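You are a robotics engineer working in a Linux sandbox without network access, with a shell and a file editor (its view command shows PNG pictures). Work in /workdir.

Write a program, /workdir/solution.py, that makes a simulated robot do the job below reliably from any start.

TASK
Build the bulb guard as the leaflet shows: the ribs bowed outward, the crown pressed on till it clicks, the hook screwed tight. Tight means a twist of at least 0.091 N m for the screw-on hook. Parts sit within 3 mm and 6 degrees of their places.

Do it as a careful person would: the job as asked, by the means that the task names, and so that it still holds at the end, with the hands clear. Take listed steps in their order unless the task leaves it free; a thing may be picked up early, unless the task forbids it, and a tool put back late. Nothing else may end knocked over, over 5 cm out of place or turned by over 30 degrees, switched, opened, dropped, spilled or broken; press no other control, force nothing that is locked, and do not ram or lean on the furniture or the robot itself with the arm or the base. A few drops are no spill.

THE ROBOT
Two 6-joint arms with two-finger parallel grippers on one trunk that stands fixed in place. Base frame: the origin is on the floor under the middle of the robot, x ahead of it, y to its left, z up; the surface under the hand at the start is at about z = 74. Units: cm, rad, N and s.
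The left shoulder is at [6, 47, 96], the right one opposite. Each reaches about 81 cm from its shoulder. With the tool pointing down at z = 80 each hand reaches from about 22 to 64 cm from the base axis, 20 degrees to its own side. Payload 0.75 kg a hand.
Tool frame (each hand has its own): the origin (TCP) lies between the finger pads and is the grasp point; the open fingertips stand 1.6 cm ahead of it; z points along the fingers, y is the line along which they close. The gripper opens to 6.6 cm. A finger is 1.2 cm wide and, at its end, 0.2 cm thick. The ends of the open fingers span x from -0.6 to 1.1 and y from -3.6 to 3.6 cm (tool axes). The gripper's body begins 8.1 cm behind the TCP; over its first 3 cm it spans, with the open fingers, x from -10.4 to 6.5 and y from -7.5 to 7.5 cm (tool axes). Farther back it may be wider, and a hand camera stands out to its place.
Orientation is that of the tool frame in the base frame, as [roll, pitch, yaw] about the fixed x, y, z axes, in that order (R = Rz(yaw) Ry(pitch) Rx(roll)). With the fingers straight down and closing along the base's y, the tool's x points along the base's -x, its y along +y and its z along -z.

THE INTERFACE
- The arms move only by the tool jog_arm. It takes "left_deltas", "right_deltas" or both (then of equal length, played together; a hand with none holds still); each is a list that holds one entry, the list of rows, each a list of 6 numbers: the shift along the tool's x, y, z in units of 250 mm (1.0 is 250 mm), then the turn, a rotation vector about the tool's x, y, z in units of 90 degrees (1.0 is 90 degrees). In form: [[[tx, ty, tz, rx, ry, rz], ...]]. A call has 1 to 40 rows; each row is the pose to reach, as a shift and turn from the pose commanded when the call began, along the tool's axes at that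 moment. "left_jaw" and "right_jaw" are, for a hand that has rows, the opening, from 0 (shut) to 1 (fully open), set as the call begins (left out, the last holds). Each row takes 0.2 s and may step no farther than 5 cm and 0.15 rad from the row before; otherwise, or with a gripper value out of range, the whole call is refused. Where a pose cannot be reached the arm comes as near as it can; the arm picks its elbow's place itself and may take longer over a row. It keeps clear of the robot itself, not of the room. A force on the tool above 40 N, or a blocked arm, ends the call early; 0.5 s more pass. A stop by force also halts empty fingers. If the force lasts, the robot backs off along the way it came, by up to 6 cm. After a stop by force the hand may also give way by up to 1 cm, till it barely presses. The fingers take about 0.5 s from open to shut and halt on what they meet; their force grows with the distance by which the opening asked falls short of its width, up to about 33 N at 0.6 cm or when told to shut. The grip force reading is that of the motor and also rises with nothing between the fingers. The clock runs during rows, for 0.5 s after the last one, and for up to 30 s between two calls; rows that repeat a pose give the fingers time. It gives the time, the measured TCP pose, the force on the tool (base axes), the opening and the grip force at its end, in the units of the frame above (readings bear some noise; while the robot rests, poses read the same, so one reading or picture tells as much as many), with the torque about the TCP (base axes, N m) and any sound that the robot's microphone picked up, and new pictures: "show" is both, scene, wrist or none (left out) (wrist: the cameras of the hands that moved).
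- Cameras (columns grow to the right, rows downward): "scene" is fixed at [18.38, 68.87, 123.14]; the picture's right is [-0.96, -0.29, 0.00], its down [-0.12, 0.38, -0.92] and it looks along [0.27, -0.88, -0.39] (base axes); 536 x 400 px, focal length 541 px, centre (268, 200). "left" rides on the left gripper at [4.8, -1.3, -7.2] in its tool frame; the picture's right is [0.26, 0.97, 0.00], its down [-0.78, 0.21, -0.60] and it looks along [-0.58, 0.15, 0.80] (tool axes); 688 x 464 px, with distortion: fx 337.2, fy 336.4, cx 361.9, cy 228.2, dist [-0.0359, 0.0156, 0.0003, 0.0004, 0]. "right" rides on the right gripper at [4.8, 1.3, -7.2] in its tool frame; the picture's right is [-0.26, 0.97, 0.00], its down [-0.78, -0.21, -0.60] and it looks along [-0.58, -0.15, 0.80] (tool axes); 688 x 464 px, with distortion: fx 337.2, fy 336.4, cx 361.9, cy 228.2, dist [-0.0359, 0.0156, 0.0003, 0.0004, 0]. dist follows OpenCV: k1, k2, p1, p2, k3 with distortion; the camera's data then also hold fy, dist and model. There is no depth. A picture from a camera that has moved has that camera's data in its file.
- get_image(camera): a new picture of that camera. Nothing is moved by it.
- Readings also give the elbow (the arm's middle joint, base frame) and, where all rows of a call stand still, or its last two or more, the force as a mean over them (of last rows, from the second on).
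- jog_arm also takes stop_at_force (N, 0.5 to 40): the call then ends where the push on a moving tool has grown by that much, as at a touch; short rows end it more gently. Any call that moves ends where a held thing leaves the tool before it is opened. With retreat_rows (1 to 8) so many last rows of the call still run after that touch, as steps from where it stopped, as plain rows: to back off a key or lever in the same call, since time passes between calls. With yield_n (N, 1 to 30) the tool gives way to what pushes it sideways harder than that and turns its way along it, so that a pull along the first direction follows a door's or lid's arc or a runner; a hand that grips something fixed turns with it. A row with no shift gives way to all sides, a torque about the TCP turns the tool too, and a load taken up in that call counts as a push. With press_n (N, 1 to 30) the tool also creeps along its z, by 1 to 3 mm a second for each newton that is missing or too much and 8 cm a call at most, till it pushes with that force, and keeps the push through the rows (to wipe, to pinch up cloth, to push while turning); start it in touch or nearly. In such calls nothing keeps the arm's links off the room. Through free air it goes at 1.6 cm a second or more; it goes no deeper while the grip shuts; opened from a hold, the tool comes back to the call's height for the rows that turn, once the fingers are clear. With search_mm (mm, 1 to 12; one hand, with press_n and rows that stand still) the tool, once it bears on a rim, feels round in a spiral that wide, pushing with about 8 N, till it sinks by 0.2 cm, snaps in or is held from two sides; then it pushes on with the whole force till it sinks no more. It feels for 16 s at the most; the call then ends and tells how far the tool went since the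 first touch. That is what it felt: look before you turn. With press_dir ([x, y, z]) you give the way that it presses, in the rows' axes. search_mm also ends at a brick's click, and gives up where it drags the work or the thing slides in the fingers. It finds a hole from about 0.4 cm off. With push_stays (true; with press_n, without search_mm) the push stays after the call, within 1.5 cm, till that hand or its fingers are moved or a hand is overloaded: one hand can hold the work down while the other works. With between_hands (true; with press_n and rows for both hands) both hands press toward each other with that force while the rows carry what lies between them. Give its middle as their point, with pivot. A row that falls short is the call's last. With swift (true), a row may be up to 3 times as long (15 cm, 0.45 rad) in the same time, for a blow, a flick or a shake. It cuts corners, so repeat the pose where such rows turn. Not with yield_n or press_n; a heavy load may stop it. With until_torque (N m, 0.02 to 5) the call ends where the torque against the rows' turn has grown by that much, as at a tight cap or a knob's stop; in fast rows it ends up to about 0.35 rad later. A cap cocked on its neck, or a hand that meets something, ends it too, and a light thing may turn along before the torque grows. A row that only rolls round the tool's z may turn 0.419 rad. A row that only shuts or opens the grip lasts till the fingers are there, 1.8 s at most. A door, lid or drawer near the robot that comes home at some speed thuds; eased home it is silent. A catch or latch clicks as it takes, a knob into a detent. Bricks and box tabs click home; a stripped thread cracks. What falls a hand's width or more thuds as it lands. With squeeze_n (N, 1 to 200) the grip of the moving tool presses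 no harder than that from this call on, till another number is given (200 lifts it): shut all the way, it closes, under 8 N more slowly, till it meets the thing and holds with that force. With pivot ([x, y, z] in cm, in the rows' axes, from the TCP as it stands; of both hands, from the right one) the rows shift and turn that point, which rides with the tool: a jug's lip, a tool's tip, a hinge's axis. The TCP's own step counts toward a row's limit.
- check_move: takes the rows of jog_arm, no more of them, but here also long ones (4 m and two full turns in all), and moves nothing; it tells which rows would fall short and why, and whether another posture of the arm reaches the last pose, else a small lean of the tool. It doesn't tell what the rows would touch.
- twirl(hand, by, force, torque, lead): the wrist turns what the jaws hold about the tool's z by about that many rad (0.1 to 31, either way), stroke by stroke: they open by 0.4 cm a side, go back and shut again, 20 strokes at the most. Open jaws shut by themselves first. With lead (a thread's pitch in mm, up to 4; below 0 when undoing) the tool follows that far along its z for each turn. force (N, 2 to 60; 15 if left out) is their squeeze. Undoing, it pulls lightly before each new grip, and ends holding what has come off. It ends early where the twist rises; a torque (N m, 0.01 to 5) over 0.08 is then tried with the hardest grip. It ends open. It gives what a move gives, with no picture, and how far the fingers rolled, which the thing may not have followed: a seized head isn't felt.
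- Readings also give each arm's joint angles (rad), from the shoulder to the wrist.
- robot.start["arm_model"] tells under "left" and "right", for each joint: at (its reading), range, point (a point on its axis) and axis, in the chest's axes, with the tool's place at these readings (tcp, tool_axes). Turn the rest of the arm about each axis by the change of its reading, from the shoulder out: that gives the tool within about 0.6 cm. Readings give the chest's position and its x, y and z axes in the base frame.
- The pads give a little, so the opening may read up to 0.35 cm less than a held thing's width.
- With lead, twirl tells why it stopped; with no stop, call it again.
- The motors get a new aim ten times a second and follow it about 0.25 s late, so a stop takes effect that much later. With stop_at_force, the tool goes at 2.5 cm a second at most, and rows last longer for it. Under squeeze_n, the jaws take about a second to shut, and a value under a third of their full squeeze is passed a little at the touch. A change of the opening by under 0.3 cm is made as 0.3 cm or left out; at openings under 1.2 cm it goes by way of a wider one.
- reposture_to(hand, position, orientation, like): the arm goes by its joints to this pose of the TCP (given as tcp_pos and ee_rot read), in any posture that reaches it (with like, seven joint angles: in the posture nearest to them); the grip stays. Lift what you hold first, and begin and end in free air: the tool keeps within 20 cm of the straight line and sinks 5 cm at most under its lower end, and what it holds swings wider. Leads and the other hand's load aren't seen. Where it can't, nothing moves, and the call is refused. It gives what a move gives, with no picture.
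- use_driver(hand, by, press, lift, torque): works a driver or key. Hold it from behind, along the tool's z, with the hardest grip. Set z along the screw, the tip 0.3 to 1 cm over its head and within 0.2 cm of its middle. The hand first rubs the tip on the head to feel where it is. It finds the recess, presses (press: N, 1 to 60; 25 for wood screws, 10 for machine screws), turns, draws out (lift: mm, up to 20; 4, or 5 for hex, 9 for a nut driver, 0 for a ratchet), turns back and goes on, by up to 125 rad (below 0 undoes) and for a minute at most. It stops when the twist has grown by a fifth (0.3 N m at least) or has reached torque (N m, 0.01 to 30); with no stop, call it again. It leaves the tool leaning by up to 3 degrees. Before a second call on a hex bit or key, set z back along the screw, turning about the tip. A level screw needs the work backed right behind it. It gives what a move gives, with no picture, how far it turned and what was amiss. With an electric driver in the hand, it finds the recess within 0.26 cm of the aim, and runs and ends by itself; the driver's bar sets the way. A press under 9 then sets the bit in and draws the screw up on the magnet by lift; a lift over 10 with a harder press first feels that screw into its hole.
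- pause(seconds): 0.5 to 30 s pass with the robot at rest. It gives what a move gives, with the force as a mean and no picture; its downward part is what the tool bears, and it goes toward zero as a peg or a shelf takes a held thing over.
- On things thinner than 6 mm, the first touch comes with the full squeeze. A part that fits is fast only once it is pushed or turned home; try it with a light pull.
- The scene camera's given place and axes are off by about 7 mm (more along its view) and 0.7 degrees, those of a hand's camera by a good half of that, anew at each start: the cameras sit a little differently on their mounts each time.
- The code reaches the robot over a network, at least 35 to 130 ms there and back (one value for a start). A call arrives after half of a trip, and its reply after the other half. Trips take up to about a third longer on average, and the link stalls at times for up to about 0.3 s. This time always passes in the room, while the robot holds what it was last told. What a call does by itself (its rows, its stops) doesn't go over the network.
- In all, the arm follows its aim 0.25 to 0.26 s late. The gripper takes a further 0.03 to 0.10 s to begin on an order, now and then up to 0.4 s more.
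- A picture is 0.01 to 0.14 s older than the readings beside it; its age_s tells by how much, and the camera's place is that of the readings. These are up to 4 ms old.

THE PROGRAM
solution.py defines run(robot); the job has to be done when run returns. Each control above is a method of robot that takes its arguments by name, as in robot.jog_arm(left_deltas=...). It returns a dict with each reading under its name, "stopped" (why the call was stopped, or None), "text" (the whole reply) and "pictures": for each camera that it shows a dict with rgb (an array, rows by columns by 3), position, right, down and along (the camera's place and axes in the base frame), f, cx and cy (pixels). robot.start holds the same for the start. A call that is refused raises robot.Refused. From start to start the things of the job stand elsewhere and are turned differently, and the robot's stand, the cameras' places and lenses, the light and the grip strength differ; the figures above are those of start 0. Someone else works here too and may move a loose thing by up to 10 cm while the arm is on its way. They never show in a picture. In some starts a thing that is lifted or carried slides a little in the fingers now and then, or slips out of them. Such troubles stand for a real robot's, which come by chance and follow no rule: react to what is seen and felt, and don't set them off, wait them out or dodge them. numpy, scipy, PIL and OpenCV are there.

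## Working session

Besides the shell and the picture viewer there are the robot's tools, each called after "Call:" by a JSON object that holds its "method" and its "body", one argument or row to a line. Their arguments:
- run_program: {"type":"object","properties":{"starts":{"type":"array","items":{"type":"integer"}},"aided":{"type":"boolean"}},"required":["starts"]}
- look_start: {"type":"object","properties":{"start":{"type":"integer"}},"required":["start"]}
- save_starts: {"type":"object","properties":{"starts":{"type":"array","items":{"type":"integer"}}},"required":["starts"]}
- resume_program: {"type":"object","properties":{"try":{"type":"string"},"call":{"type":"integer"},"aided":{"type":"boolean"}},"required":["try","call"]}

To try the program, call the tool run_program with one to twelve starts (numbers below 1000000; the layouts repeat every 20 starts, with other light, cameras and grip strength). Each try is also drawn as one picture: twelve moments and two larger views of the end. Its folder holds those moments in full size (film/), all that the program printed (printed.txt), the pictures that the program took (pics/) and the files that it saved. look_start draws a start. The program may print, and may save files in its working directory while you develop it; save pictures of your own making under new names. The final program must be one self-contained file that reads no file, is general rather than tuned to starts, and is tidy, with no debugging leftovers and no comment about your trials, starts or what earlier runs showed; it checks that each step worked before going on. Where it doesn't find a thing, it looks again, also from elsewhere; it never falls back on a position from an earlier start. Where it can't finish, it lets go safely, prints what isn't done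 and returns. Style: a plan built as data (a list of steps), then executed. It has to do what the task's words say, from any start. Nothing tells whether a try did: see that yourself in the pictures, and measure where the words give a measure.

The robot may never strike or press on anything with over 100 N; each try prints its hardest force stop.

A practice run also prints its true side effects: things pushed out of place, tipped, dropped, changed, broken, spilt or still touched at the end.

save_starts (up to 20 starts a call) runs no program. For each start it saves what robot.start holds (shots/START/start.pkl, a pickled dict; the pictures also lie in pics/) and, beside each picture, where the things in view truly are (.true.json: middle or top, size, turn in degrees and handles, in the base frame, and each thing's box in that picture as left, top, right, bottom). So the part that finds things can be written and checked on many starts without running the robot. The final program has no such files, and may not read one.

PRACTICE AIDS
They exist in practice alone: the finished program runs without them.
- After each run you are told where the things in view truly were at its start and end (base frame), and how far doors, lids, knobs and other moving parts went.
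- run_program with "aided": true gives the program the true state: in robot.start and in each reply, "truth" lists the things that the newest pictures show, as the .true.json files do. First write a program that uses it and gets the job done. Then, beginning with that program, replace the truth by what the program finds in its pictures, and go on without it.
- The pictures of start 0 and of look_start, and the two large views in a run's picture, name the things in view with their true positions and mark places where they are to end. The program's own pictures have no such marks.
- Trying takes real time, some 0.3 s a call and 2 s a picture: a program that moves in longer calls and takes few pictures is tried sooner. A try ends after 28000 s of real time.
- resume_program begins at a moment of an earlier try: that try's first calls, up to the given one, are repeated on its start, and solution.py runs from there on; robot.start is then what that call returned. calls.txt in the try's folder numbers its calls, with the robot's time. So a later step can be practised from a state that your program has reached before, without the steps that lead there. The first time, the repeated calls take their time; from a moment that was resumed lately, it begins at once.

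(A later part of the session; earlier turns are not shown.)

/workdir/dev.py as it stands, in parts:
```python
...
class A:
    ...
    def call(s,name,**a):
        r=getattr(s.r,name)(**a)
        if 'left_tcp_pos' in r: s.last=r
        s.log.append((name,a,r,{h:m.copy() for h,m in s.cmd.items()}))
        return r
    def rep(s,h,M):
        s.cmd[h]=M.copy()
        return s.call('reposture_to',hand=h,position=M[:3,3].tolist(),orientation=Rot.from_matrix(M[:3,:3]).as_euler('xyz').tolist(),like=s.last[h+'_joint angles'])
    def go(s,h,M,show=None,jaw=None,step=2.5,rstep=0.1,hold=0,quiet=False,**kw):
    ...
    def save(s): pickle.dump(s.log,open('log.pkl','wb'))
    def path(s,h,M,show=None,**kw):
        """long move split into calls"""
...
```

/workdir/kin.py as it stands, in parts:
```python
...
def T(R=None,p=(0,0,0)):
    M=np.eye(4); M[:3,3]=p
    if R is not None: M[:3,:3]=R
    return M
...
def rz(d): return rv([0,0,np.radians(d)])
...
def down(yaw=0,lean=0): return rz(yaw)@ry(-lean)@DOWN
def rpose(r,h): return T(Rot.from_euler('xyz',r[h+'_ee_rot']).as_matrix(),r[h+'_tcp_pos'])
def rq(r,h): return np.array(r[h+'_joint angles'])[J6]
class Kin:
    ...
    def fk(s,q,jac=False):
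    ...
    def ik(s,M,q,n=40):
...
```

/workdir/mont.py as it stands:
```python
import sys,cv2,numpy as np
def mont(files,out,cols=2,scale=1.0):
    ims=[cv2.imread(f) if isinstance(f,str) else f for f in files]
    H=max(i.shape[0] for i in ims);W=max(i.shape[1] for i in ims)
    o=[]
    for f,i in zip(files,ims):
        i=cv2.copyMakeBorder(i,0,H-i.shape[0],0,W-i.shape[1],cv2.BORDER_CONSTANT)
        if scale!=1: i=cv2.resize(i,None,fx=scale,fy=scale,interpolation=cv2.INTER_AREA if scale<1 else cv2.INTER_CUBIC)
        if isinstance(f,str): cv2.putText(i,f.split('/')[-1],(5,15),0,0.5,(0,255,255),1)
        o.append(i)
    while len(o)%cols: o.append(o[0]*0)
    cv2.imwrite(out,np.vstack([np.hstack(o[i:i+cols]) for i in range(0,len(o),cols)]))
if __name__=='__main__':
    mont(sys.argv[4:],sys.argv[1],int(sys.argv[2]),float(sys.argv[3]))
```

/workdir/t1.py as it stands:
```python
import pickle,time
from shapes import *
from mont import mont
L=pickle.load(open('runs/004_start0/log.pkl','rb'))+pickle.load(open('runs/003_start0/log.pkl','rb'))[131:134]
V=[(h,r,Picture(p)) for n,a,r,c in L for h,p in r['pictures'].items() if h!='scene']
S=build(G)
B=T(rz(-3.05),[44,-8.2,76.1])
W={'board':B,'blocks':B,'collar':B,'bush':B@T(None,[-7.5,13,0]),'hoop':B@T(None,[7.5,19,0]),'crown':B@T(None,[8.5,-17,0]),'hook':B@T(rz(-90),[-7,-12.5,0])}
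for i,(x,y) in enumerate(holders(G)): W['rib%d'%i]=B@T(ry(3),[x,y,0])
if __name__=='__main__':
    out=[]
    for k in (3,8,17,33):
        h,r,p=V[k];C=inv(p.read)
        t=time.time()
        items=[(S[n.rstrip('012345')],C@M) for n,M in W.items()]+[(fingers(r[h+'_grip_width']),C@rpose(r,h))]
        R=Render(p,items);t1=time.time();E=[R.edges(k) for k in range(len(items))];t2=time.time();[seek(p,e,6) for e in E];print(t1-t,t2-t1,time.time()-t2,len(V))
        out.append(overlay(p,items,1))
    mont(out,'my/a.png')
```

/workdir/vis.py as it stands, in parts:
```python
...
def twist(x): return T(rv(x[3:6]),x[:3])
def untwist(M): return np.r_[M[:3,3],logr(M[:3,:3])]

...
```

View /workdir/my/a.png

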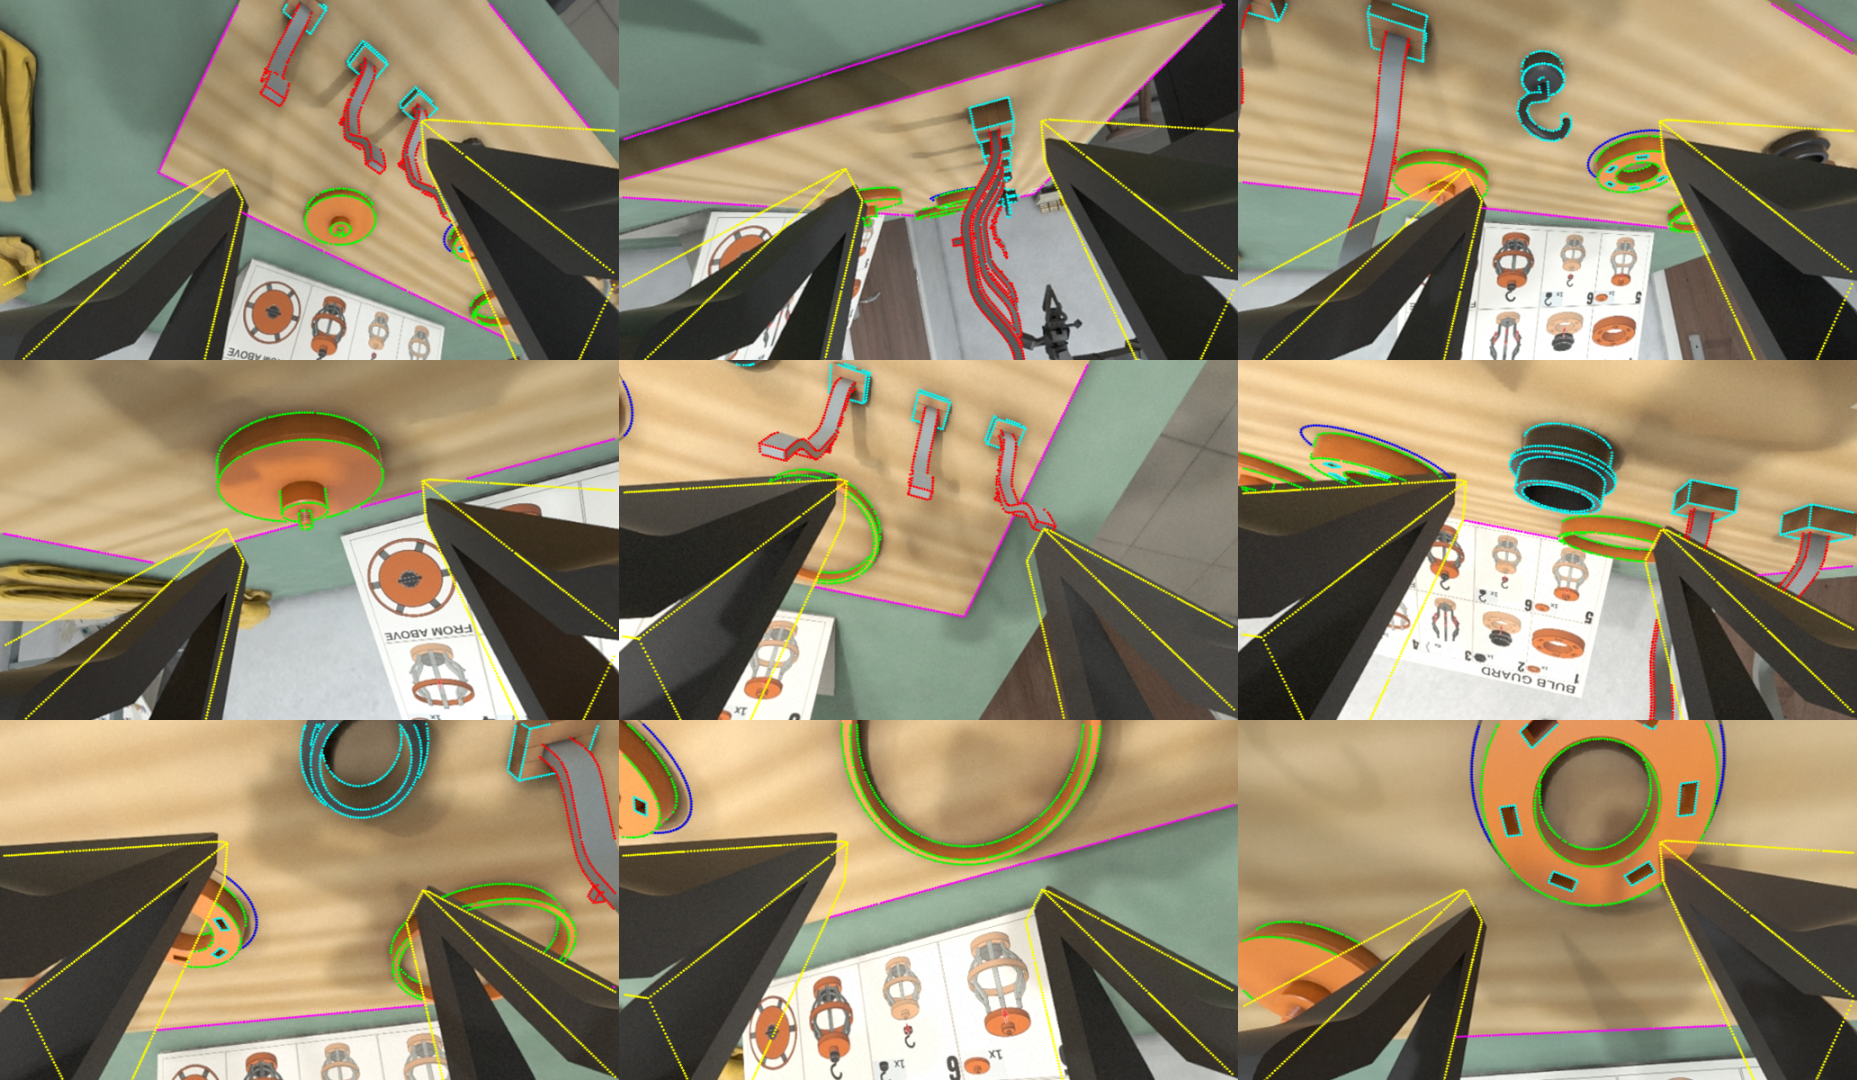

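```bash
cd /workdir && cat > an2.py <<'EOF'
import pickle
from shapes import *
from t1 import V,L
from scipy.optimize import least_squares
np.set_printoptions(precision=2,suppress=True,linewidth=200)
C,G,O=pickle.load(open('ba.pkl','rb'))
for hand in('right','left'):
    k=Kin(L[0][2],hand)
    D=[(r,p,C[v]) for v,(h,r,p) in enumerate(V) if h==hand]
    mount=inv(rpose(D[1][0],hand))@D[1][1].read
    print(hand,'mount',untwist(mount))
    def grav(q):
        F,J,P=k.fk(q,True)
        # moment arms about each joint of: hand, forearm, upper arm
        A=J[3:].T; pts=[(F[:3,3]-10*F[:3,2],5),((P[2]+P[4])/2,2),((P[1]+P[2])/2,1)]
        return np.array([[np.cross(A[j],p-P[j])[2]*-1 if j<=last else 0 for j in range(6)] for p,last in pts])
    def pred(x,r,mode):
        q,_=k.ik(rpose(r,hand),rq(r,hand)); g=grav(q); tau=0.9*g[0]+0.5*g[1]+0.8*g[2]
        dq=x[:6].copy()
        if mode>=1: dq+=x[12:18]*tau/30
        if mode>=2: dq+=x[18:24]*np.tanh(tau/1.0)
        return k.fk(q+dq)@mount@twist(x[6:12]),q,tau
    for mode in(0,1,2):
        def f(x):
            return np.concatenate([untwist(inv(pred(x,r,mode)[0])@c)*[10,10,10,200,200,200] for r,p,c in D]+[x[:6]*10,x[6:9]*2,x[9:12]*100,x[12:]*5])
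        s=least_squares(f,np.zeros(24),loss='soft_l1',f_scale=2)
        x=s.x;res=np.array([untwist(inv(pred(x,r,mode)[0])@c) for r,p,c in D]);res[:,3:]=np.degrees(res[:,3:])
        print(mode,'off',np.degrees(x[:6]),'mount',x[6:9],np.degrees(x[9:12]),'comp',np.degrees(x[12:18]),'back',np.degrees(x[18:]),'rms',res.std(0))
    for r,p,c in D:
        P,q,tau=pred(x,r,2)
        qt,_=k.ik(c@inv(mount@twist(x[6:12])),q)
        print(q,tau.round(0),'dq',np.degrees(qt-q))
EOF
python3 an2.py
```

```text
right mount [ 4.82  1.3  -7.24 -0.45 -0.58  1.76]
0 off [ 0.99 -0.23  0.23 -2.95 -0.04 -2.39] mount [ 0.04 -0.3  -0.65] [ 0.58 -0.19 -0.17] comp [0. 0. 0. 0. 0. 0.] back [0. 0. 0. 0. 0. 0.] rms [0.16 0.11 0.14 0.25 0.16 0.18]
1 off [ 0.99 -0.07  0.01 -2.95 -0.08 -2.38] mount [ 0.05 -0.27 -0.67] [ 0.54 -0.17 -0.17] comp [-0.   -0.07  0.27  0.08 -0.    0.04] back [0. 0. 0. 0. 0. 0.] rms [0.16 0.11 0.14 0.24 0.16 0.18]
2 off [ 0.99 -0.01  0.   -2.95 -0.09 -2.37] mount [ 0.05 -0.28 -0.67] [ 0.56 -0.18 -0.17] comp [ 0.   -0.07  0.26  2.38  0.3   0.04] back [-0.   -0.06  0.01 -0.27 -0.07  1.12] rms [0.16 0.11 0.14 0.25 0.17 0.17]
[1.04 0.19 1.24 0.   1.72 1.04] [-0. 55. 34. -0. -0. -0.] dq [ 1.24  0.29 -0.23 -3.   -0.06 -2.02]
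[ 0.39 -0.03  1.94 -0.    1.23  0.39] [-0. 42. 32.  0. -0.  0.] dq [ 1.4  -0.65  0.52 -2.96  0.13 -1.94]
[ 0.24 -0.17  2.1   0.1   1.09 -0.59] [-0. 35. 33. -1.  1. -0.] dq [ 1.26  0.06 -0.01 -3.11  0.22 -1.68]
[ 0.05 -0.11  2.03  0.18  1.23 -1.58] [-0. 37. 32. -1. -0. -0.] dq [ 1.47  0.06 -0.17 -3.23  0.17 -1.7 ]
[-0.58  0.21  1.89  0.62  1.54 -2.33] [ 0. 48. 26. -5. -4. -0.] dq [ 1.53 -0.73  0.75 -3.1  -0.62 -2.25]
[-0.68  0.54  1.84  0.73  1.59 -2.57] [ 0. 56. 19. -4. -7. -0.] dq [ 0.85 -0.64  0.43 -3.2  -0.21 -2.59]
[-0.67  0.56  2.01  0.93  1.44 -2.64] [ 0. 52. 15. -4. -7. -0.] dq [ 0.64 -0.17  0.22 -3.07 -0.12 -2.77]
[-0.5   0.46  2.16  0.93  1.14 -2.57] [ 0. 48. 15. -3. -6. -0.] dq [ 0.91  0.21 -0.04 -2.72  0.35 -2.61]
[ 0.67 -0.18  2.03 -0.06  0.96  0.18] [-0. 37. 36.  0.  3. -0.] dq [ 0.61 -0.25  0.56 -2.76 -0.49 -2.9 ]
[ 0.88 -0.05  2.39 -0.52  0.36  0.81] [-0. 37. 29.  1.  3. -0.] dq [ 0.73  0.14 -0.09 -2.31  0.11 -3.26]
[ 1.02  0.24  2.49 -2.03  0.51  2.61] [-0. 42. 19.  2. -5. -0.] dq [ 0.95  0.22 -0.16 -2.2   0.   -3.13]
[ 0.58  0.16  1.79 -0.3   0.73  0.58] [-0. 55. 36.  2.  4. -0.] dq [ 0.74 -1.04  1.38 -2.54 -0.79 -3.07]
[ 0.77  0.5   1.88 -1.03  0.73  1.9 ] [-0. 62. 26.  4. -2. -0.] dq [ 1.04 -0.32  0.55 -3.41 -0.02 -2.05]
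[ 0.73  0.28  1.68 -0.    1.18  0.73] [-0. 57. 32.  0.  0. -0.] dq [ 0.93 -0.2   0.04 -3.26 -0.23 -2.24]
[ 0.72  0.39  1.73 -0.    1.03  0.72] [-0. 60. 29.  0. -0. -0.] dq [ 1.06 -0.4   0.28 -2.96  0.15 -2.18]
[ 0.62 -0.18  1.87 -0.    1.47  0.62] [-0. 35. 34.  0. -0. -0.] dq [ 1.63  0.28 -0.03 -2.92 -0.23 -1.76]
[0.83 0.67 1.05 0.   1.44 0.83] [-0. 76. 34.  0. -0. -0.] dq [ 0.88 -0.54  0.85 -2.93 -0.44 -2.38]
[0.79 0.82 1.02 0.   1.33 0.79] [-0. 80. 33.  0. -0. -0.] dq [ 0.99 -0.38  0.6  -2.96 -0.29 -2.21]
[0.75 0.88 1.02 0.   1.25 0.75] [-0. 81. 33. -0. -0. -0.] dq [ 1.01 -0.44  0.67 -3.04 -0.3  -2.27]
left mount [ 4.8  -1.23 -7.18 -0.54 -0.42  1.27]
0 off [ 0.42 -0.21  0.09 -0.78 -0.59  0.11] mount [0.16 0.16 0.29] [0.22 0.26 0.17] comp [0. 0. 0. 0. 0. 0.] back [0. 0. 0. 0. 0. 0.] rms [0.15 0.1  0.11 0.22 0.18 0.2 ]
1 off [ 0.43  0.27 -0.6  -0.73 -0.68  0.1 ] mount [0.14 0.25 0.27] [0.05 0.25 0.16] comp [ 0.   -0.22  0.8   1.85  0.11 -0.09] back [0. 0. 0. 0. 0. 0.] rms [0.13 0.1  0.09 0.19 0.18 0.19]
2 off [ 0.43  0.06 -0.12 -0.73 -0.73  0.1 ] mount [0.14 0.25 0.27] [0.05 0.26 0.17] comp [-0.   -0.23  0.82  1.82 -1.1  -0.08] back [ 0.    0.23 -0.5   0.01  0.15 -2.5 ] rms [0.13 0.1  0.09 0.19 0.17 0.19]
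[0.92 0.35 1.3  0.   1.5  0.91] [ 0. 63. 34. -0. -0.  0.] dq [ 0.39 -0.04  0.13 -0.69 -0.55 -0.05]
[0.69 0.31 1.5  0.   1.35 0.68] [ 0. 60. 33. -0. -0.  0.] dq [ 0.47 -0.18  0.27 -0.81 -0.49  0.13]
[ 0.64  0.15  1.75  0.03  1.11 -0.15] [ 0. 52. 34. -0.  1. -0.] dq [ 0.38 -0.01  0.22 -0.74 -0.6   0.26]
[ 0.48  0.14  1.76  0.16  1.2  -1.14] [ 0. 51. 33. -1.  0. -0.] dq [ 0.34 -0.22  0.5  -0.79 -0.93  0.14]
[-0.14  0.13  1.99  0.81  1.27 -2.07] [ 0. 46. 29. -5. -3. -0.] dq [ 0.8  -0.19  0.12 -1.14 -1.06  0.45]
[-0.28  0.43  2.05  1.02  1.31 -2.49] [-0. 51. 19. -5. -6. -0.] dq [ 0.39 -0.01 -0.18 -1.   -0.63  0.38]
[-0.19  0.45  2.2   1.29  1.12 -2.59] [ 0. 49. 16. -4. -7. -0.] dq [ 0.18  0.13 -0.49 -1.52 -0.25  0.41]
[ 0.96  0.18  1.6  -0.17  1.06  0.5 ] [ 0. 57. 36.  1.  3. -0.] dq [-0.12 -0.71  1.18 -0.28 -1.44 -0.65]
[ 1.16  0.33  1.86 -0.6   0.68  1.24] [ 0. 59. 31.  3.  1. -0.] dq [ 0.19 -0.16  0.02 -0.14 -0.53 -0.44]
[ 1.29  0.56  1.91 -1.35  0.77  2.2 ] [ 0. 62. 24.  4. -4. -0.] dq [ 0.08 -0.25 -0.06 -0.21 -1.08 -0.33]
[ 0.96  0.59  1.28 -0.09  1.14  0.47] [ 0. 73. 34.  1.  1. -0.] dq [ 0.73 -0.81  1.22 -1.13 -1.41  0.69]
[ 0.95  0.7   1.25 -0.08  1.06  0.46] [ 0. 76. 33.  1.  1. -0.] dq [ 0.51 -0.37  0.4  -0.74 -0.58  0.09]
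[ 0.69  0.61  1.02 -0.    1.28 -0.01] [ 0. 76. 37.  0.  2. -0.] dq [ 0.69 -0.51  0.9  -0.76 -1.01  0.28]
[ 0.68  0.76  1.07  0.    1.06 -0.02] [ 0. 80. 36. -0.  2. -0.] dq [ 0.46 -0.51  0.72 -0.82 -0.99  0.03]
[ 0.62 -0.19  1.87 -0.    1.48  0.62] [ 0. 35. 34.  0. -0.  0.] dq [ 0.42  0.54 -0.43 -0.74 -0.51 -0.43]
```

```bash
cd /workdir && cat > solution.py <<'EOF'
import sys; sys.path.insert(0,'/workdir')
from dev import *
def run(robot):
    a=A(robot)
    try:
        a.rep('left',T(down(),[32,25,104]))
        a.rep('right',T(down(),[32,-25,104]))
        a.path('right',T(down(60,10),[35,-3,95]))
        a.path('left',T(down(-70,55),[33,6,96]))
        for yaw,j in((60,1),(105,0.2),(150,0.2),(195,0.0),(195,0.5)):
            a.path('right',T(down(yaw,0),[35,-3,95]),jaw=j,hold=3)
            a.call('get_image',camera='left'); a.call('get_image',camera='right')
        a.path('left',T(down(),[32,25,104]))
        # repeatability
        h='right'
        a.path(h,T(down(60,0),[35,0,94]))
        for i in range(12): a.go(h,a.cmd[h],quiet=True)
        k=a.kin[h]
        q,_=k.ik(rpose(a.last,h),rq(a.last,h))
        M=k.fk(q+np.array([0,-0.024,-0.008,0,0,0]))
        for i in range(25): a.go(h,M,quiet=True)
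        for i in range(5): a.call('pause',seconds=0.5)
        for i in range(8): a.go(h,M,quiet=True,hold=6)
    finally: a.save()
EOF
```

```text
(no output)
```

Call:
{"method": "run_program", "body": {
  "starts": [18]
}}

```text
start 18: the program ran to its end; ended at 78 s after 71 calls; force stops 0; side effects: none; picture: runs/005_start18/film.png
truly, at the start (base frame, cm): guard collar middle [43.4, 0.6, 76.9], turned -89.0 degrees; holder bush middle [35.7, 13.5, 77.3], turned -89.0 degrees; curved guard rib middle [38.8, 21.0, 82.9], turned 1.0 degrees; curved guard rib middle [38.7, 27.2, 82.9], turned 1.0 degrees; curved guard rib middle [38.6, 33.4, 82.9], turned 1.0 degrees; curved guard rib middle [38.4, -20.0, 82.9], turned 1.0 degrees; curved guard rib middle [38.5, -26.2, 82.9], turned 1.0 degrees; curved guard rib middle [38.6, -32.4, 82.9], turned 1.0 degrees; guard hoop middle [50.6, 19.7, 76.8], turned -89.0 degrees; guard crown middle [52.1, -16.3, 77.7], turned -89.0 degrees; screw-on hook middle [36.6, -12.1, 78.9], turned -89.0 degrees; bulb guard jig board middle [43.4, 0.6, 75.6], turned -89.0 degrees
truly, at the end (base frame, cm): guard collar middle [43.4, 0.6, 76.9], turned -89.0 degrees; holder bush middle [35.7, 13.5, 77.3], turned -89.0 degrees; curved guard rib middle [38.8, 21.0, 82.9], turned 1.0 degrees; curved guard rib middle [38.7, 27.2, 82.9], turned 1.0 degrees; curved guard rib middle [38.6, 33.4, 82.9], turned 1.0 degrees; curved guard rib middle [38.4, -20.0, 82.9], turned 1.0 degrees; curved guard rib middle [38.5, -26.2, 82.9], turned 1.0 degrees; curved guard rib middle [38.6, -32.4, 82.9], turned 1.0 degrees; guard hoop middle [50.6, 19.7, 76.8], turned -89.0 degrees; guard crown middle [52.1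, -16.3, 77.7], turned -89.0 degrees; screw-on hook middle [36.6, -12.1, 78.9], turned -89.0 degrees; bulb guard jig board middle [43.4, 0.6, 75.6], turned -89.0 degrees; bulb guard leaflet middle [76.2, 7.5, 87.3], turned -74.0 degrees
3 right t 5.3 cmd [35. -3. 95.] err [-0.12 -0.65 -0.64] [-1.2   0.74 -0.37] [-2.7, -3.9, -1.0] 6.59 None []
4 left t 9.1 cmd [33.  6. 96.] err [-0.04 -0.04 -0.29] [ 0.38 -0.23 -0.07] [-0.5, -1.0, 1.0] 6.59 None []
5 right t 10.7 cmd [35. -3. 95.] err [-0.07 -0.28 -0.66] [-0.74  0.67 -0.09] [-4.1, -5.9, -0.8] 6.59 None ['left_mean force: [-0.3, -0.05, 1.14]', 'right_mean force: [-3.86, -5.9, -1.41]']
8 right t 13.6 cmd [35. -3. 95.] err [-0.04 -0.28 -0.69] [-0.86  0.58 -0.29] [-1.3, -2.1, 0.0] 1.29 None ['left_mean force: [0.09, -0.3, 0.89]', 'right_mean force: [-1.33, -1.85, 0.21]']
11 right t 16.5 cmd [35. -3. 95.] err [-0.07 -0.24 -0.71] [-0.93  0.41 -0.31] [-1.2, -2.0, 0.7] 1.29 None ['left_mean force: [-0.73, 0.12, 0.6]', 'right_mean force: [-1.01, -1.92, 0.1]']
14 right t 19.4 cmd [35. -3. 95.] err [-0.09 -0.2  -0.7 ] [-0.87  0.48 -0.39] [-3.7, -6.2, -1.9] 0.0 None ['left_mean force: [-0.8, 0.39, 0.01]', 'right_mean force: [-3.76, -5.78, -1.47]']
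17 right t 21.0 cmd [35. -3. 95.] err [-0.07 -0.19 -0.66] [-0.87  0.48 -0.21] [-3.6, -5.2, -1.4] 3.31 None ['left_mean force: [-0.67, 0.54, 0.28]', 'right_mean force: [-3.69, -5.68, -1.19]']
20 left t 24.9 cmd [ 32.  25. 104.] err [-0.17  0.16 -0.51] [ 0.49  0.23 -0.72] [-2.8, 2.3, -1.9] 6.59 None []
21 right t 30.3 cmd [35.  0. 94.] err [ 0.   -0.24 -0.68] [-0.84  0.38  0.31] [-4.2, -7.2, -1.1] 3.31 None []
```

```bash
cd /workdir && cat > an3.py <<'EOF'
import pickle,sys
from kin import *
from mont import mont
import cv2
L=pickle.load(open('runs/005_start18/log.pkl','rb'))
h='right';k=Kin(L[0][2],h)
for i,(n,a,r,c) in enumerate(L):
    if i<21: continue
    q=rq(r,h); qc,e=k.ik(c[h],q); qm,_=k.ik(rpose(r,h),q)
    foot=(rpose(r,h)@[0,0,13,1])[:3]
    print(i,n[:3],' '.join('%6.1f'%v for v in (qc-qm)*1e3),'|',' '.join('%6.0f'%v for v in (qc-q)*1e3),'|',foot.round(2),r[h+'_ft_force'])
ims=[cv2.rotate((255*(r['pictures'][a['camera']]['rgb'][...,::-1]/255.)**0.6).astype(np.uint8),cv2.ROTATE_180) for n,a,r,c in L if n=='get_image']
mont([ims[i] for i in(0,2,4,8,3,7)],'my/a.png',3,0.85)
print([ (r['right_grip_width'],r['right_grip_force']) for n,a,r,c in L if n=='jog_arm'][:8], L[6][2].keys())
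EOF
python3 an3.py
```

```text
21 jog    1.5   -6.2  -11.4    2.2    1.6    6.9 |      2     -7    -12      2      2      7 | [34.91 -0.43 80.32] [-4.2, -7.2, -1.1]
22 jog    1.1   -8.2   -7.7    2.1   -0.1    4.6 |     -0     -7     -8      2      0      5 | [34.91 -0.39 80.32] [-3.6, -8.3, -1.5]
23 jog    1.0   -8.7   -6.4    2.1   -0.8    4.5 |     -0     -9     -8      2      0      5 | [34.91 -0.38 80.33] [-4.3, -7.0, -1.5]
24 jog    0.8   -9.7   -4.5    2.1   -1.7    4.3 |     -0     -9     -8      2      0      5 | [34.91 -0.36 80.33] [-4.0, -7.8, -1.6]
25 jog    0.8   -7.9   -7.6    2.1    1.5    4.2 |     -0     -9     -6      2      0      5 | [34.93 -0.33 80.34] [-4.0, -5.8, -1.0]
26 jog    0.7   -8.4   -6.7    2.1    1.1    6.1 |     -0     -9     -6      2      0      5 | [34.93 -0.32 80.34] [-3.3, -5.7, -1.3]
27 jog    0.6   -8.9   -5.7    2.1    0.7    6.0 |     -0     -9     -6      2      0      5 | [34.93 -0.31 80.34] [-3.3, -5.2, -2.3]
28 jog    0.3   -9.1   -5.4    2.1    0.5    5.8 |     -0     -9     -5      2      0      5 | [34.92 -0.3  80.34] [-3.1, -4.4, -0.7]
29 jog    0.3   -9.1   -5.4    2.1    0.5    5.8 |     -0     -9     -5      2      0      5 | [34.92 -0.3  80.34] [-3.0, -5.5, -1.5]
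30 jog    0.2   -9.6   -4.4    2.1    0.1    5.7 |     -0    -10     -5      2      0      5 | [34.92 -0.29 80.34] [-2.7, -4.1, -0.9]
31 jog   -0.3   -9.1   -4.9    2.1    0.1    5.1 |     -0    -10     -5      2      0      5 | [34.89 -0.28 80.35] [-2.8, -4.1, -1.0]
32 jog   -0.3   -9.1   -4.9    2.1    0.1    5.1 |     -0    -10     -3      2      0      5 | [34.89 -0.28 80.35] [-3.6, -3.7, -1.2]
33 jog   -0.4   -9.6   -4.0    2.1   -0.3    5.0 |     -0    -10     -3      2      0      5 | [34.89 -0.27 80.35] [-2.3, -4.1, -0.6]
34 jog    0.4  -25.4   -6.0    0.0   -0.6    0.4 |      0    -25     -7      1      1     -0 | [34.92 -0.26 80.33] [4.4, 4.8, 0.8]
35 jog    0.5  -24.9   -8.0    0.0    0.9    0.5 |      0    -25     -9      1      3     -0 | [34.92 -0.27 80.3 ] [2.9, 4.2, 1.1]
36 jog   -0.4  -24.5   -8.7    2.0    1.3   -0.4 |      0    -25     -9      1      3     -0 | [34.93 -0.28 80.3 ] [2.7, 4.9, 1.4]
37 jog    0.1  -24.9   -8.9    2.0    1.9    0.2 |      0    -25     -9      1      3     -0 | [34.96 -0.29 80.27] [2.2, 3.6, 0.5]
38 jog   -0.0  -24.6   -9.9    2.0    2.5    0.0 |      0    -25    -10      1      3     -0 | [34.95 -0.29 80.26] [2.6, 4.9, 1.1]
39 jog   -0.0  -24.6   -9.9    2.0    2.5    0.0 |      0    -25    -10      1      3     -0 | [34.95 -0.29 80.26] [2.2, 3.6, 0.5]
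40 jog    0.1  -24.1  -10.8    2.0    3.0    0.1 |      0    -25    -10      1      3     -0 | [34.95 -0.3  80.26] [2.1, 3.6, 0.6]
41 jog   -0.1  -23.8  -11.7    2.0    3.6   -0.0 |      0    -25    -10      1      3     -0 | [34.94 -0.3  80.25] [2.8, 3.2, 0.9]
42 jog   -0.1  -23.8  -11.7    2.0    3.6   -0.0 |      0    -25    -12      1      3     -0 | [34.94 -0.3  80.25] [2.7, 4.2, 1.1]
43 jog   -0.1  -23.8  -11.7    2.0    3.6   -0.0 |      0    -25    -12      1      3     -0 | [34.94 -0.3  80.25] [1.2, 2.5, 1.7]
44 jog    0.0  -23.3  -12.6    2.0    4.0    0.1 |      0    -24    -12      1      3     -0 | [34.94 -0.31 80.25] [2.3, 2.9, 0.3]
45 jog   -0.1  -23.0  -13.2    2.0    4.3   -0.1 |     -1    -24    -12      1      4     -0 | [34.93 -0.31 80.25] [1.6, 2.6, 0.0]
46 jog   -0.1  -23.0  -13.2    2.0    4.3   -0.1 |     -1    -24    -12      1      4     -0 | [34.93 -0.31 80.25] [1.8, 2.7, 1.3]
47 jog   -0.1  -23.0  -13.2    2.0    4.3   -0.1 |     -1    -24    -12      1      4     -0 | [34.93 -0.31 80.25] [1.4, 1.9, 0.4]
48 jog   -0.1  -23.0  -13.2    2.0    4.3   -0.1 |     -1    -24    -12      1      4     -0 | [34.93 -0.31 80.25] [1.6, 2.8, 1.0]
49 jog   -0.1  -23.0  -13.2    2.0    4.3   -0.1 |     -1    -24    -12      1      4     -0 | [34.93 -0.31 80.25] [1.1, 2.0, 0.1]
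50 jog   -0.1  -23.0  -13.2    2.0    4.3   -0.1 |     -1    -24    -14      1      4     -0 | [34.93 -0.31 80.25] [1.1, 3.2, 0.5]
51 jog   -0.3  -22.7  -13.8    2.0    4.5   -0.3 |     -1    -24    -14      1      4     -0 | [34.92 -0.31 80.25] [0.7, 1.2, 0.0]
52 jog   -0.3  -22.7  -13.4    2.0    4.2   -0.3 |     -1    -24    -14      1      4     -0 | [34.92 -0.31 80.26] [1.7, 1.5, 0.0]
53 jog   -0.3  -22.7  -13.4    2.0    4.2   -0.3 |     -1    -24    -14      1      4     -0 | [34.92 -0.31 80.26] [0.6, 1.0, 0.5]
54 jog   -0.3  -22.7  -13.4    2.0    4.2   -0.3 |     -1    -24    -14      1      4     -0 | [34.92 -0.31 80.26] [0.4, 2.2, 1.1]
55 jog   -0.3  -22.7  -13.4    2.0    4.2   -0.3 |     -1    -24    -14      1      4     -0 | [34.92 -0.31 80.26] [2.1, 1.2, 0.7]
56 jog   -0.3  -22.7  -13.1    2.0    3.9   -0.3 |     -1    -24    -14      1      4     -0 | [34.92 -0.31 80.27] [1.5, 1.9, 0.6]
57 jog   -0.3  -22.7  -13.1    2.0    3.9   -0.3 |     -1    -24    -14      1      4     -0 | [34.92 -0.31 80.27] [-0.1, 1.0, 0.3]
58 jog   -0.3  -22.7  -13.1    2.0    3.9   -0.3 |     -1    -24    -14      1      4     -0 | [34.92 -0.31 80.27] [0.3, 2.2, -0.1]
59 pau   -0.3  -22.7  -12.8    2.0    3.5   -0.2 |     -1    -22    -14      1      4     -0 | [34.92 -0.31 80.28] [1.5, 1.3, 0.5]
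60 pau   -0.3  -22.7  -12.8    2.0    3.5   -0.2 |     -1    -22    -14      1      4     -0 | [34.92 -0.31 80.28] [0.0, 2.0, -0.1]
61 pau   -0.3  -22.7  -12.4    2.0    3.2   -0.2 |     -1    -22    -14      1      4     -0 | [34.92 -0.31 80.29] [0.6, 1.4, -0.3]
62 pau   -0.3  -22.7  -12.4    2.0    3.2   -0.2 |     -1    -22    -14      1      4     -0 | [34.92 -0.31 80.29] [0.5, 0.7, -0.1]
63 pau   -0.3  -22.7  -12.1    2.0    2.8   -0.2 |     -1    -22    -14      1      4     -0 | [34.92 -0.31 80.3 ] [1.0, 1.0, 0.2]
64 jog   -0.3  -22.7  -11.8    2.0    2.5   -0.2 |     -1    -22    -14      1      4     -0 | [34.92 -0.31 80.31] [0.8, 1.4, 0.7]
65 jog   -0.3  -20.3  -15.7    1.9    6.1   -0.2 |     -1    -22    -14      1      4     -0 | [34.93 -0.29 80.32] [1.0, 0.4, -0.2]
66 jog   -0.4  -20.0  -16.0    1.9    6.1   -0.4 |     -1    -22    -14      1      4     -0 | [34.92 -0.29 80.33] [0.4, 0.7, 0.3]
67 jog   -0.4  -20.0  -15.6    1.9    5.7   -0.4 |     -1    -22    -14      1      6     -0 | [34.92 -0.29 80.34] [-0.1, 0.6, 0.2]
68 jog   -0.4  -20.0  -15.3    1.9    5.4   -0.4 |     -1    -22    -14      1      6     -0 | [34.92 -0.29 80.35] [-0.9, 2.1, 0.3]
69 jog   -0.4  -20.0  -15.0    1.9    5.1   -0.4 |     -1    -20    -14      3      6     -0 | [34.92 -0.29 80.36] [-0.7, 1.7, 0.3]
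70 jog   -0.4  -20.0  -14.6    1.9    4.7   -0.4 |     -1    -20    -14      3      6     -0 | [34.92 -0.29 80.37] [0.2, 1.7, -0.5]
71 jog   -0.4  -20.1  -14.3    1.9    4.4   -0.4 |     -1    -20    -14      3      6     -0 | [34.92 -0.29 80.38] [0.6, 0.1, -0.8]
[(6.59, 0.0), (6.59, 0.0), (6.59, 0.1), (1.29, 0.1), (1.29, 0.0), (0.0, 25.8), (3.31, 0.0), (3.31, 0.0)] dict_keys(['stopped', 'text', 'taken', 'pictures'])
```

View /workdir/my/a.png

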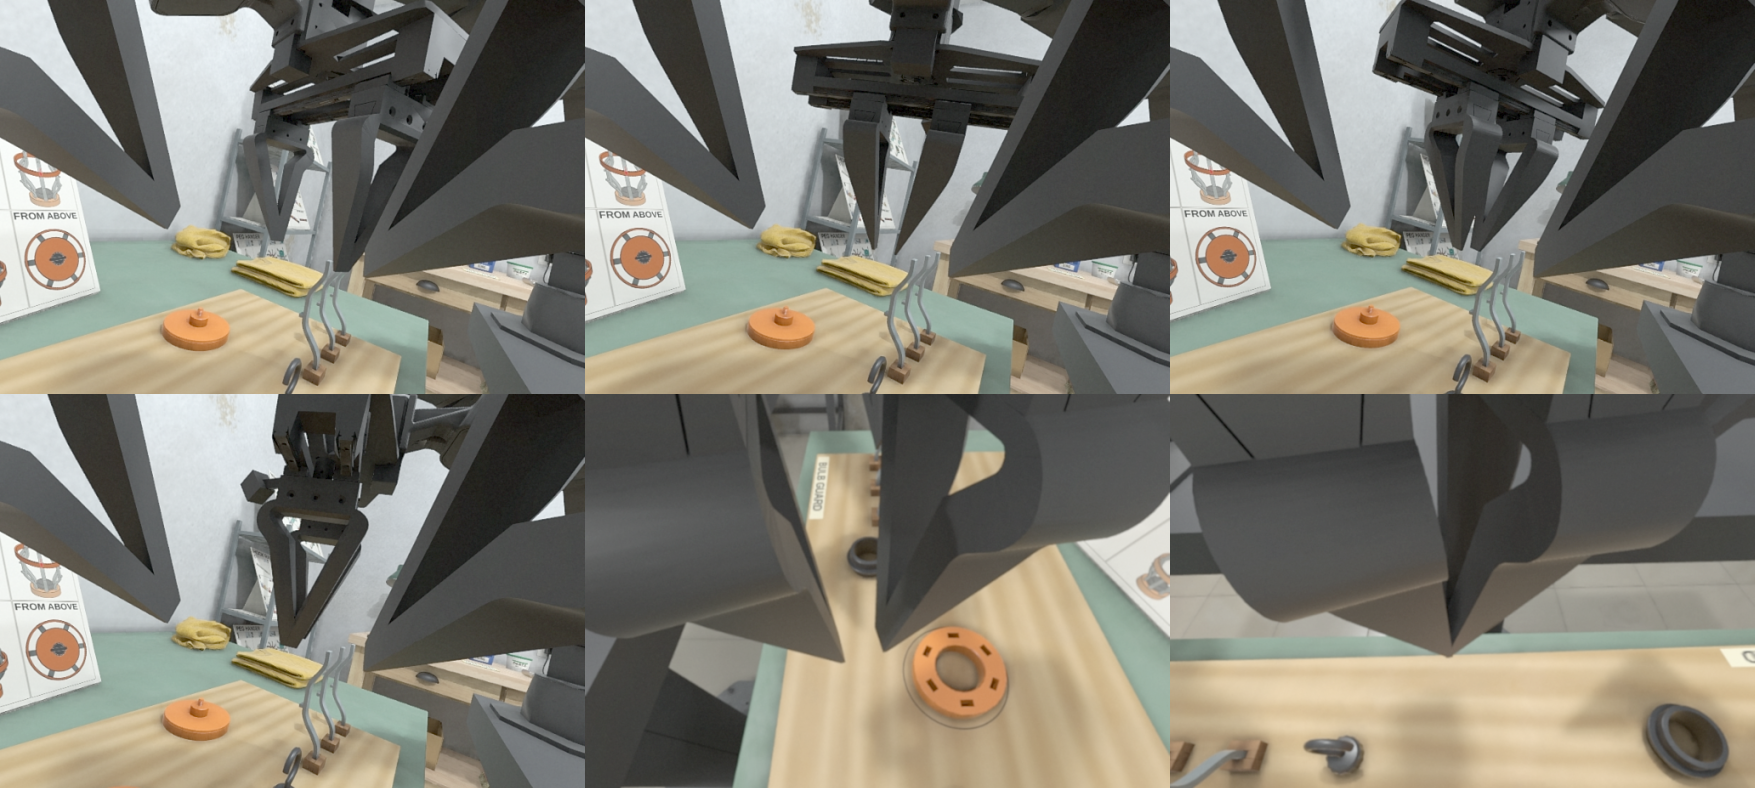

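```bash
cd /workdir && cat > solution.py <<'EOF'
import sys; sys.path.insert(0,'/workdir')
from dev import *
def run(robot):
    a=A(robot)
    try:
        a.rep('left',T(down(),[32,25,104]))
        a.rep('right',T(down(),[32,-25,104]))
        h='right';k=a.kin[h]
        a.path(h,T(down(30,0),[35,-2,96]))
        a.path(h,T(down(30,0),[35,-2,92]))
        M=a.cmd[h].copy()
        for i in range(10): a.go(h,M@T(rz(0.01*(i%2))),quiet=True)
        for i in range(10): a.go(h,M@T(rz(0.5*(i%2))),quiet=True)
        for i in range(10): a.go(h,M@T(rz(0.5*(i%2))),quiet=True,hold=4)
        q0,_=k.ik(M,rq(a.last,h))
        for i in range(20):
            q=q0.copy();q[4]+=0.004*i
            a.go(h,k.fk(q),quiet=True,hold=0 if i<10 else 3)
        for i in range(10):
            q[1]+=0.004
            a.go(h,k.fk(q),quiet=True)
    finally: a.save()
EOF
cat > an3.py <<'EOF'
import pickle,sys
from kin import *
for d in sys.argv[1:]:
  L=pickle.load(open(d+'/log.pkl','rb'))
  h='right';k=Kin(L[0][2],h);out=[]
  for i,(n,a,r,c) in enumerate(L):
    if i<4: continue
    q=rq(r,h); qc,e=k.ik(c[h],q); qm,_=k.ik(rpose(r,h),q)
    foot=(rpose(r,h)@[0,0,13,1])[:3]
    out.append('%2d '%i+' '.join('%5.1f'%v for v in (qc-qm)*1e3)+' |'+' '.join('%5.1f'%v for v in r.get(h+'_mean force',r[h+'_ft_force']))+' |'+' '.join('%5.2f'%v for v in r[h+'_wrist_torque']))
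  try: tot=[x+'   ||  '+y for x,y in zip(tot,out)]
  except NameError: tot=out
print('\n'.join(tot))
EOF
```

```text
(no output)
```

Call:
{"method": "run_program", "body": {
  "starts": [0,18]
}}

```text
start 0: the program ran to its end; ended at 70 s after 64 calls; force stops 0; side effects: none; picture: runs/006_start0/film.png
truly, at the start (base frame, cm): guard collar middle [44.0, -8.2, 76.9], turned -93.0 degrees; holder bush middle [37.1, 5.1, 77.3], turned -93.0 degrees; curved guard rib middle [40.6, 12.5, 82.9], turned -3.0 degrees; curved guard rib middle [40.9, 18.7, 82.9], turned -3.0 degrees; curved guard rib middle [41.2, 24.9, 82.9], turned -3.0 degrees; curved guard rib middle [37.7, -28.4, 82.9], turned -3.0 degrees; curved guard rib middle [37.5, -34.6, 82.9], turned -3.0 degrees; curved guard rib middle [37.2, -40.8, 82.9], turned -3.0 degrees; guard hoop middle [52.3, 10.4, 76.8], turned -93.0 degrees; guard crown middle [51.7, -25.6, 77.7], turned -93.0 degrees; screw-on hook middle [36.4, -20.4, 78.9], turned -93.0 degrees; bulb guard jig board middle [44.0, -8.2, 75.6], turned -93.0 degrees
truly, at the end (base frame, cm): guard collar middle [44.0, -8.2, 76.9], turned -93.0 degrees; holder bush middle [37.1, 5.1, 77.3], turned -93.0 degrees; curved guard rib middle [40.6, 12.5, 82.9], turned -3.0 degrees; curved guard rib middle [40.9, 18.7, 82.9], turned -3.0 degrees; curved guard rib middle [41.2, 24.9, 82.9], turned -3.0 degrees; curved guard rib middle [37.7, -28.4, 82.9], turned -3.0 degrees; curved guard rib middle [37.5, -34.6, 82.9], turned -3.0 degrees; curved guard rib middle [37.2, -40.8, 82.9], turned -3.0 degrees; guard hoop middle [52.3, 10.4, 76.8], turned -93.0 degrees; guard crown middle [51.7, -25.6, 77.7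], turned -93.0 degrees; screw-on hook middle [36.4, -20.4, 78.9], turned -93.0 degrees; bulb guard jig board middle [44.0, -8.2, 75.6], turned -93.0 degrees; bulb guard leaflet middle [77.0, -8.7, 87.3], turned -88.0 degrees
3 right t 5.4 cmd [35. -2. 96.] err [-0.06 -0.23 -0.97] [-0.88  0.55 -0.28] [-5.0, -6.3, -1.5] 6.6 None []
4 right t 6.5 cmd [35. -2. 92.] err [ 0.07  0.03 -0.33] [-0.48  0.19 -0.17] [0.1, 0.7, 1.8] 6.6 None []

start 18: the program ran to its end; ended at 65 s after 64 calls; force stops 0; side effects: none; picture: runs/006_start18/film.png
truly, at the start (base frame, cm): guard collar middle [43.4, 0.6, 76.9], turned -89.0 degrees; holder bush middle [35.7, 13.5, 77.3], turned -89.0 degrees; curved guard rib middle [38.8, 21.0, 82.9], turned 1.0 degrees; curved guard rib middle [38.7, 27.2, 82.9], turned 1.0 degrees; curved guard rib middle [38.6, 33.4, 82.9], turned 1.0 degrees; curved guard rib middle [38.4, -20.0, 82.9], turned 1.0 degrees; curved guard rib middle [38.5, -26.2, 82.9], turned 1.0 degrees; curved guard rib middle [38.6, -32.4, 82.9], turned 1.0 degrees; guard hoop middle [50.6, 19.7, 76.8], turned -89.0 degrees; guard crown middle [52.1, -16.3, 77.7], turned -89.0 degrees; screw-on hook middle [36.6, -12.1, 78.9], turned -89.0 degrees; bulb guard jig board middle [43.4, 0.6, 75.6], turned -89.0 degrees
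truly, at the end (base frame, cm): guard collar middle [43.4, 0.6, 76.9], turned -89.0 degrees; holder bush middle [35.7, 13.5, 77.3], turned -89.0 degrees; curved guard rib middle [38.8, 21.0, 82.9], turned 1.0 degrees; curved guard rib middle [38.7, 27.2, 82.9], turned 1.0 degrees; curved guard rib middle [38.6, 33.4, 82.9], turned 1.0 degrees; curved guard rib middle [38.4, -20.0, 82.9], turned 1.0 degrees; curved guard rib middle [38.5, -26.2, 82.9], turned 1.0 degrees; curved guard rib middle [38.6, -32.4, 82.9], turned 1.0 degrees; guard hoop middle [50.6, 19.7, 76.8], turned -89.0 degrees; guard crown middle [52.1, -16.3, 77.7], turned -89.0 degrees; screw-on hook middle [36.6, -12.1, 78.9], turned -89.0 degrees; bulb guard jig board middle [43.4, 0.6, 75.6], turned -89.0 degrees; bulb guard leaflet middle [76.2, 7.5, 87.3], turned -74.0 degrees
3 right t 5.1 cmd [35. -2. 96.] err [ 0.   -0.38 -0.63] [-0.62  0.44 -0.28] [-3.7, -5.4, -2.1] 6.59 None []
4 right t 6.0 cmd [35. -2. 92.] err [ 0.07 -0.14 -0.03] [-0.16  0.1  -0.23] [0.3, 1.6, 1.8] 6.59 None []
```

```bash
cd /workdir && python3 an3.py runs/006_start0 runs/007_start18
```

```text
Traceback (most recent call last):
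  File "/workdir/an3.py", line 4, in <module>
    L=pickle.load(open(d+'/log.pkl','rb'))
                  ~~~~^^^^^^^^^^^^^^^^^^^
FileNotFoundError: [Errno 2] No such file or directory: 'runs/007_start18/log.pkl'
```

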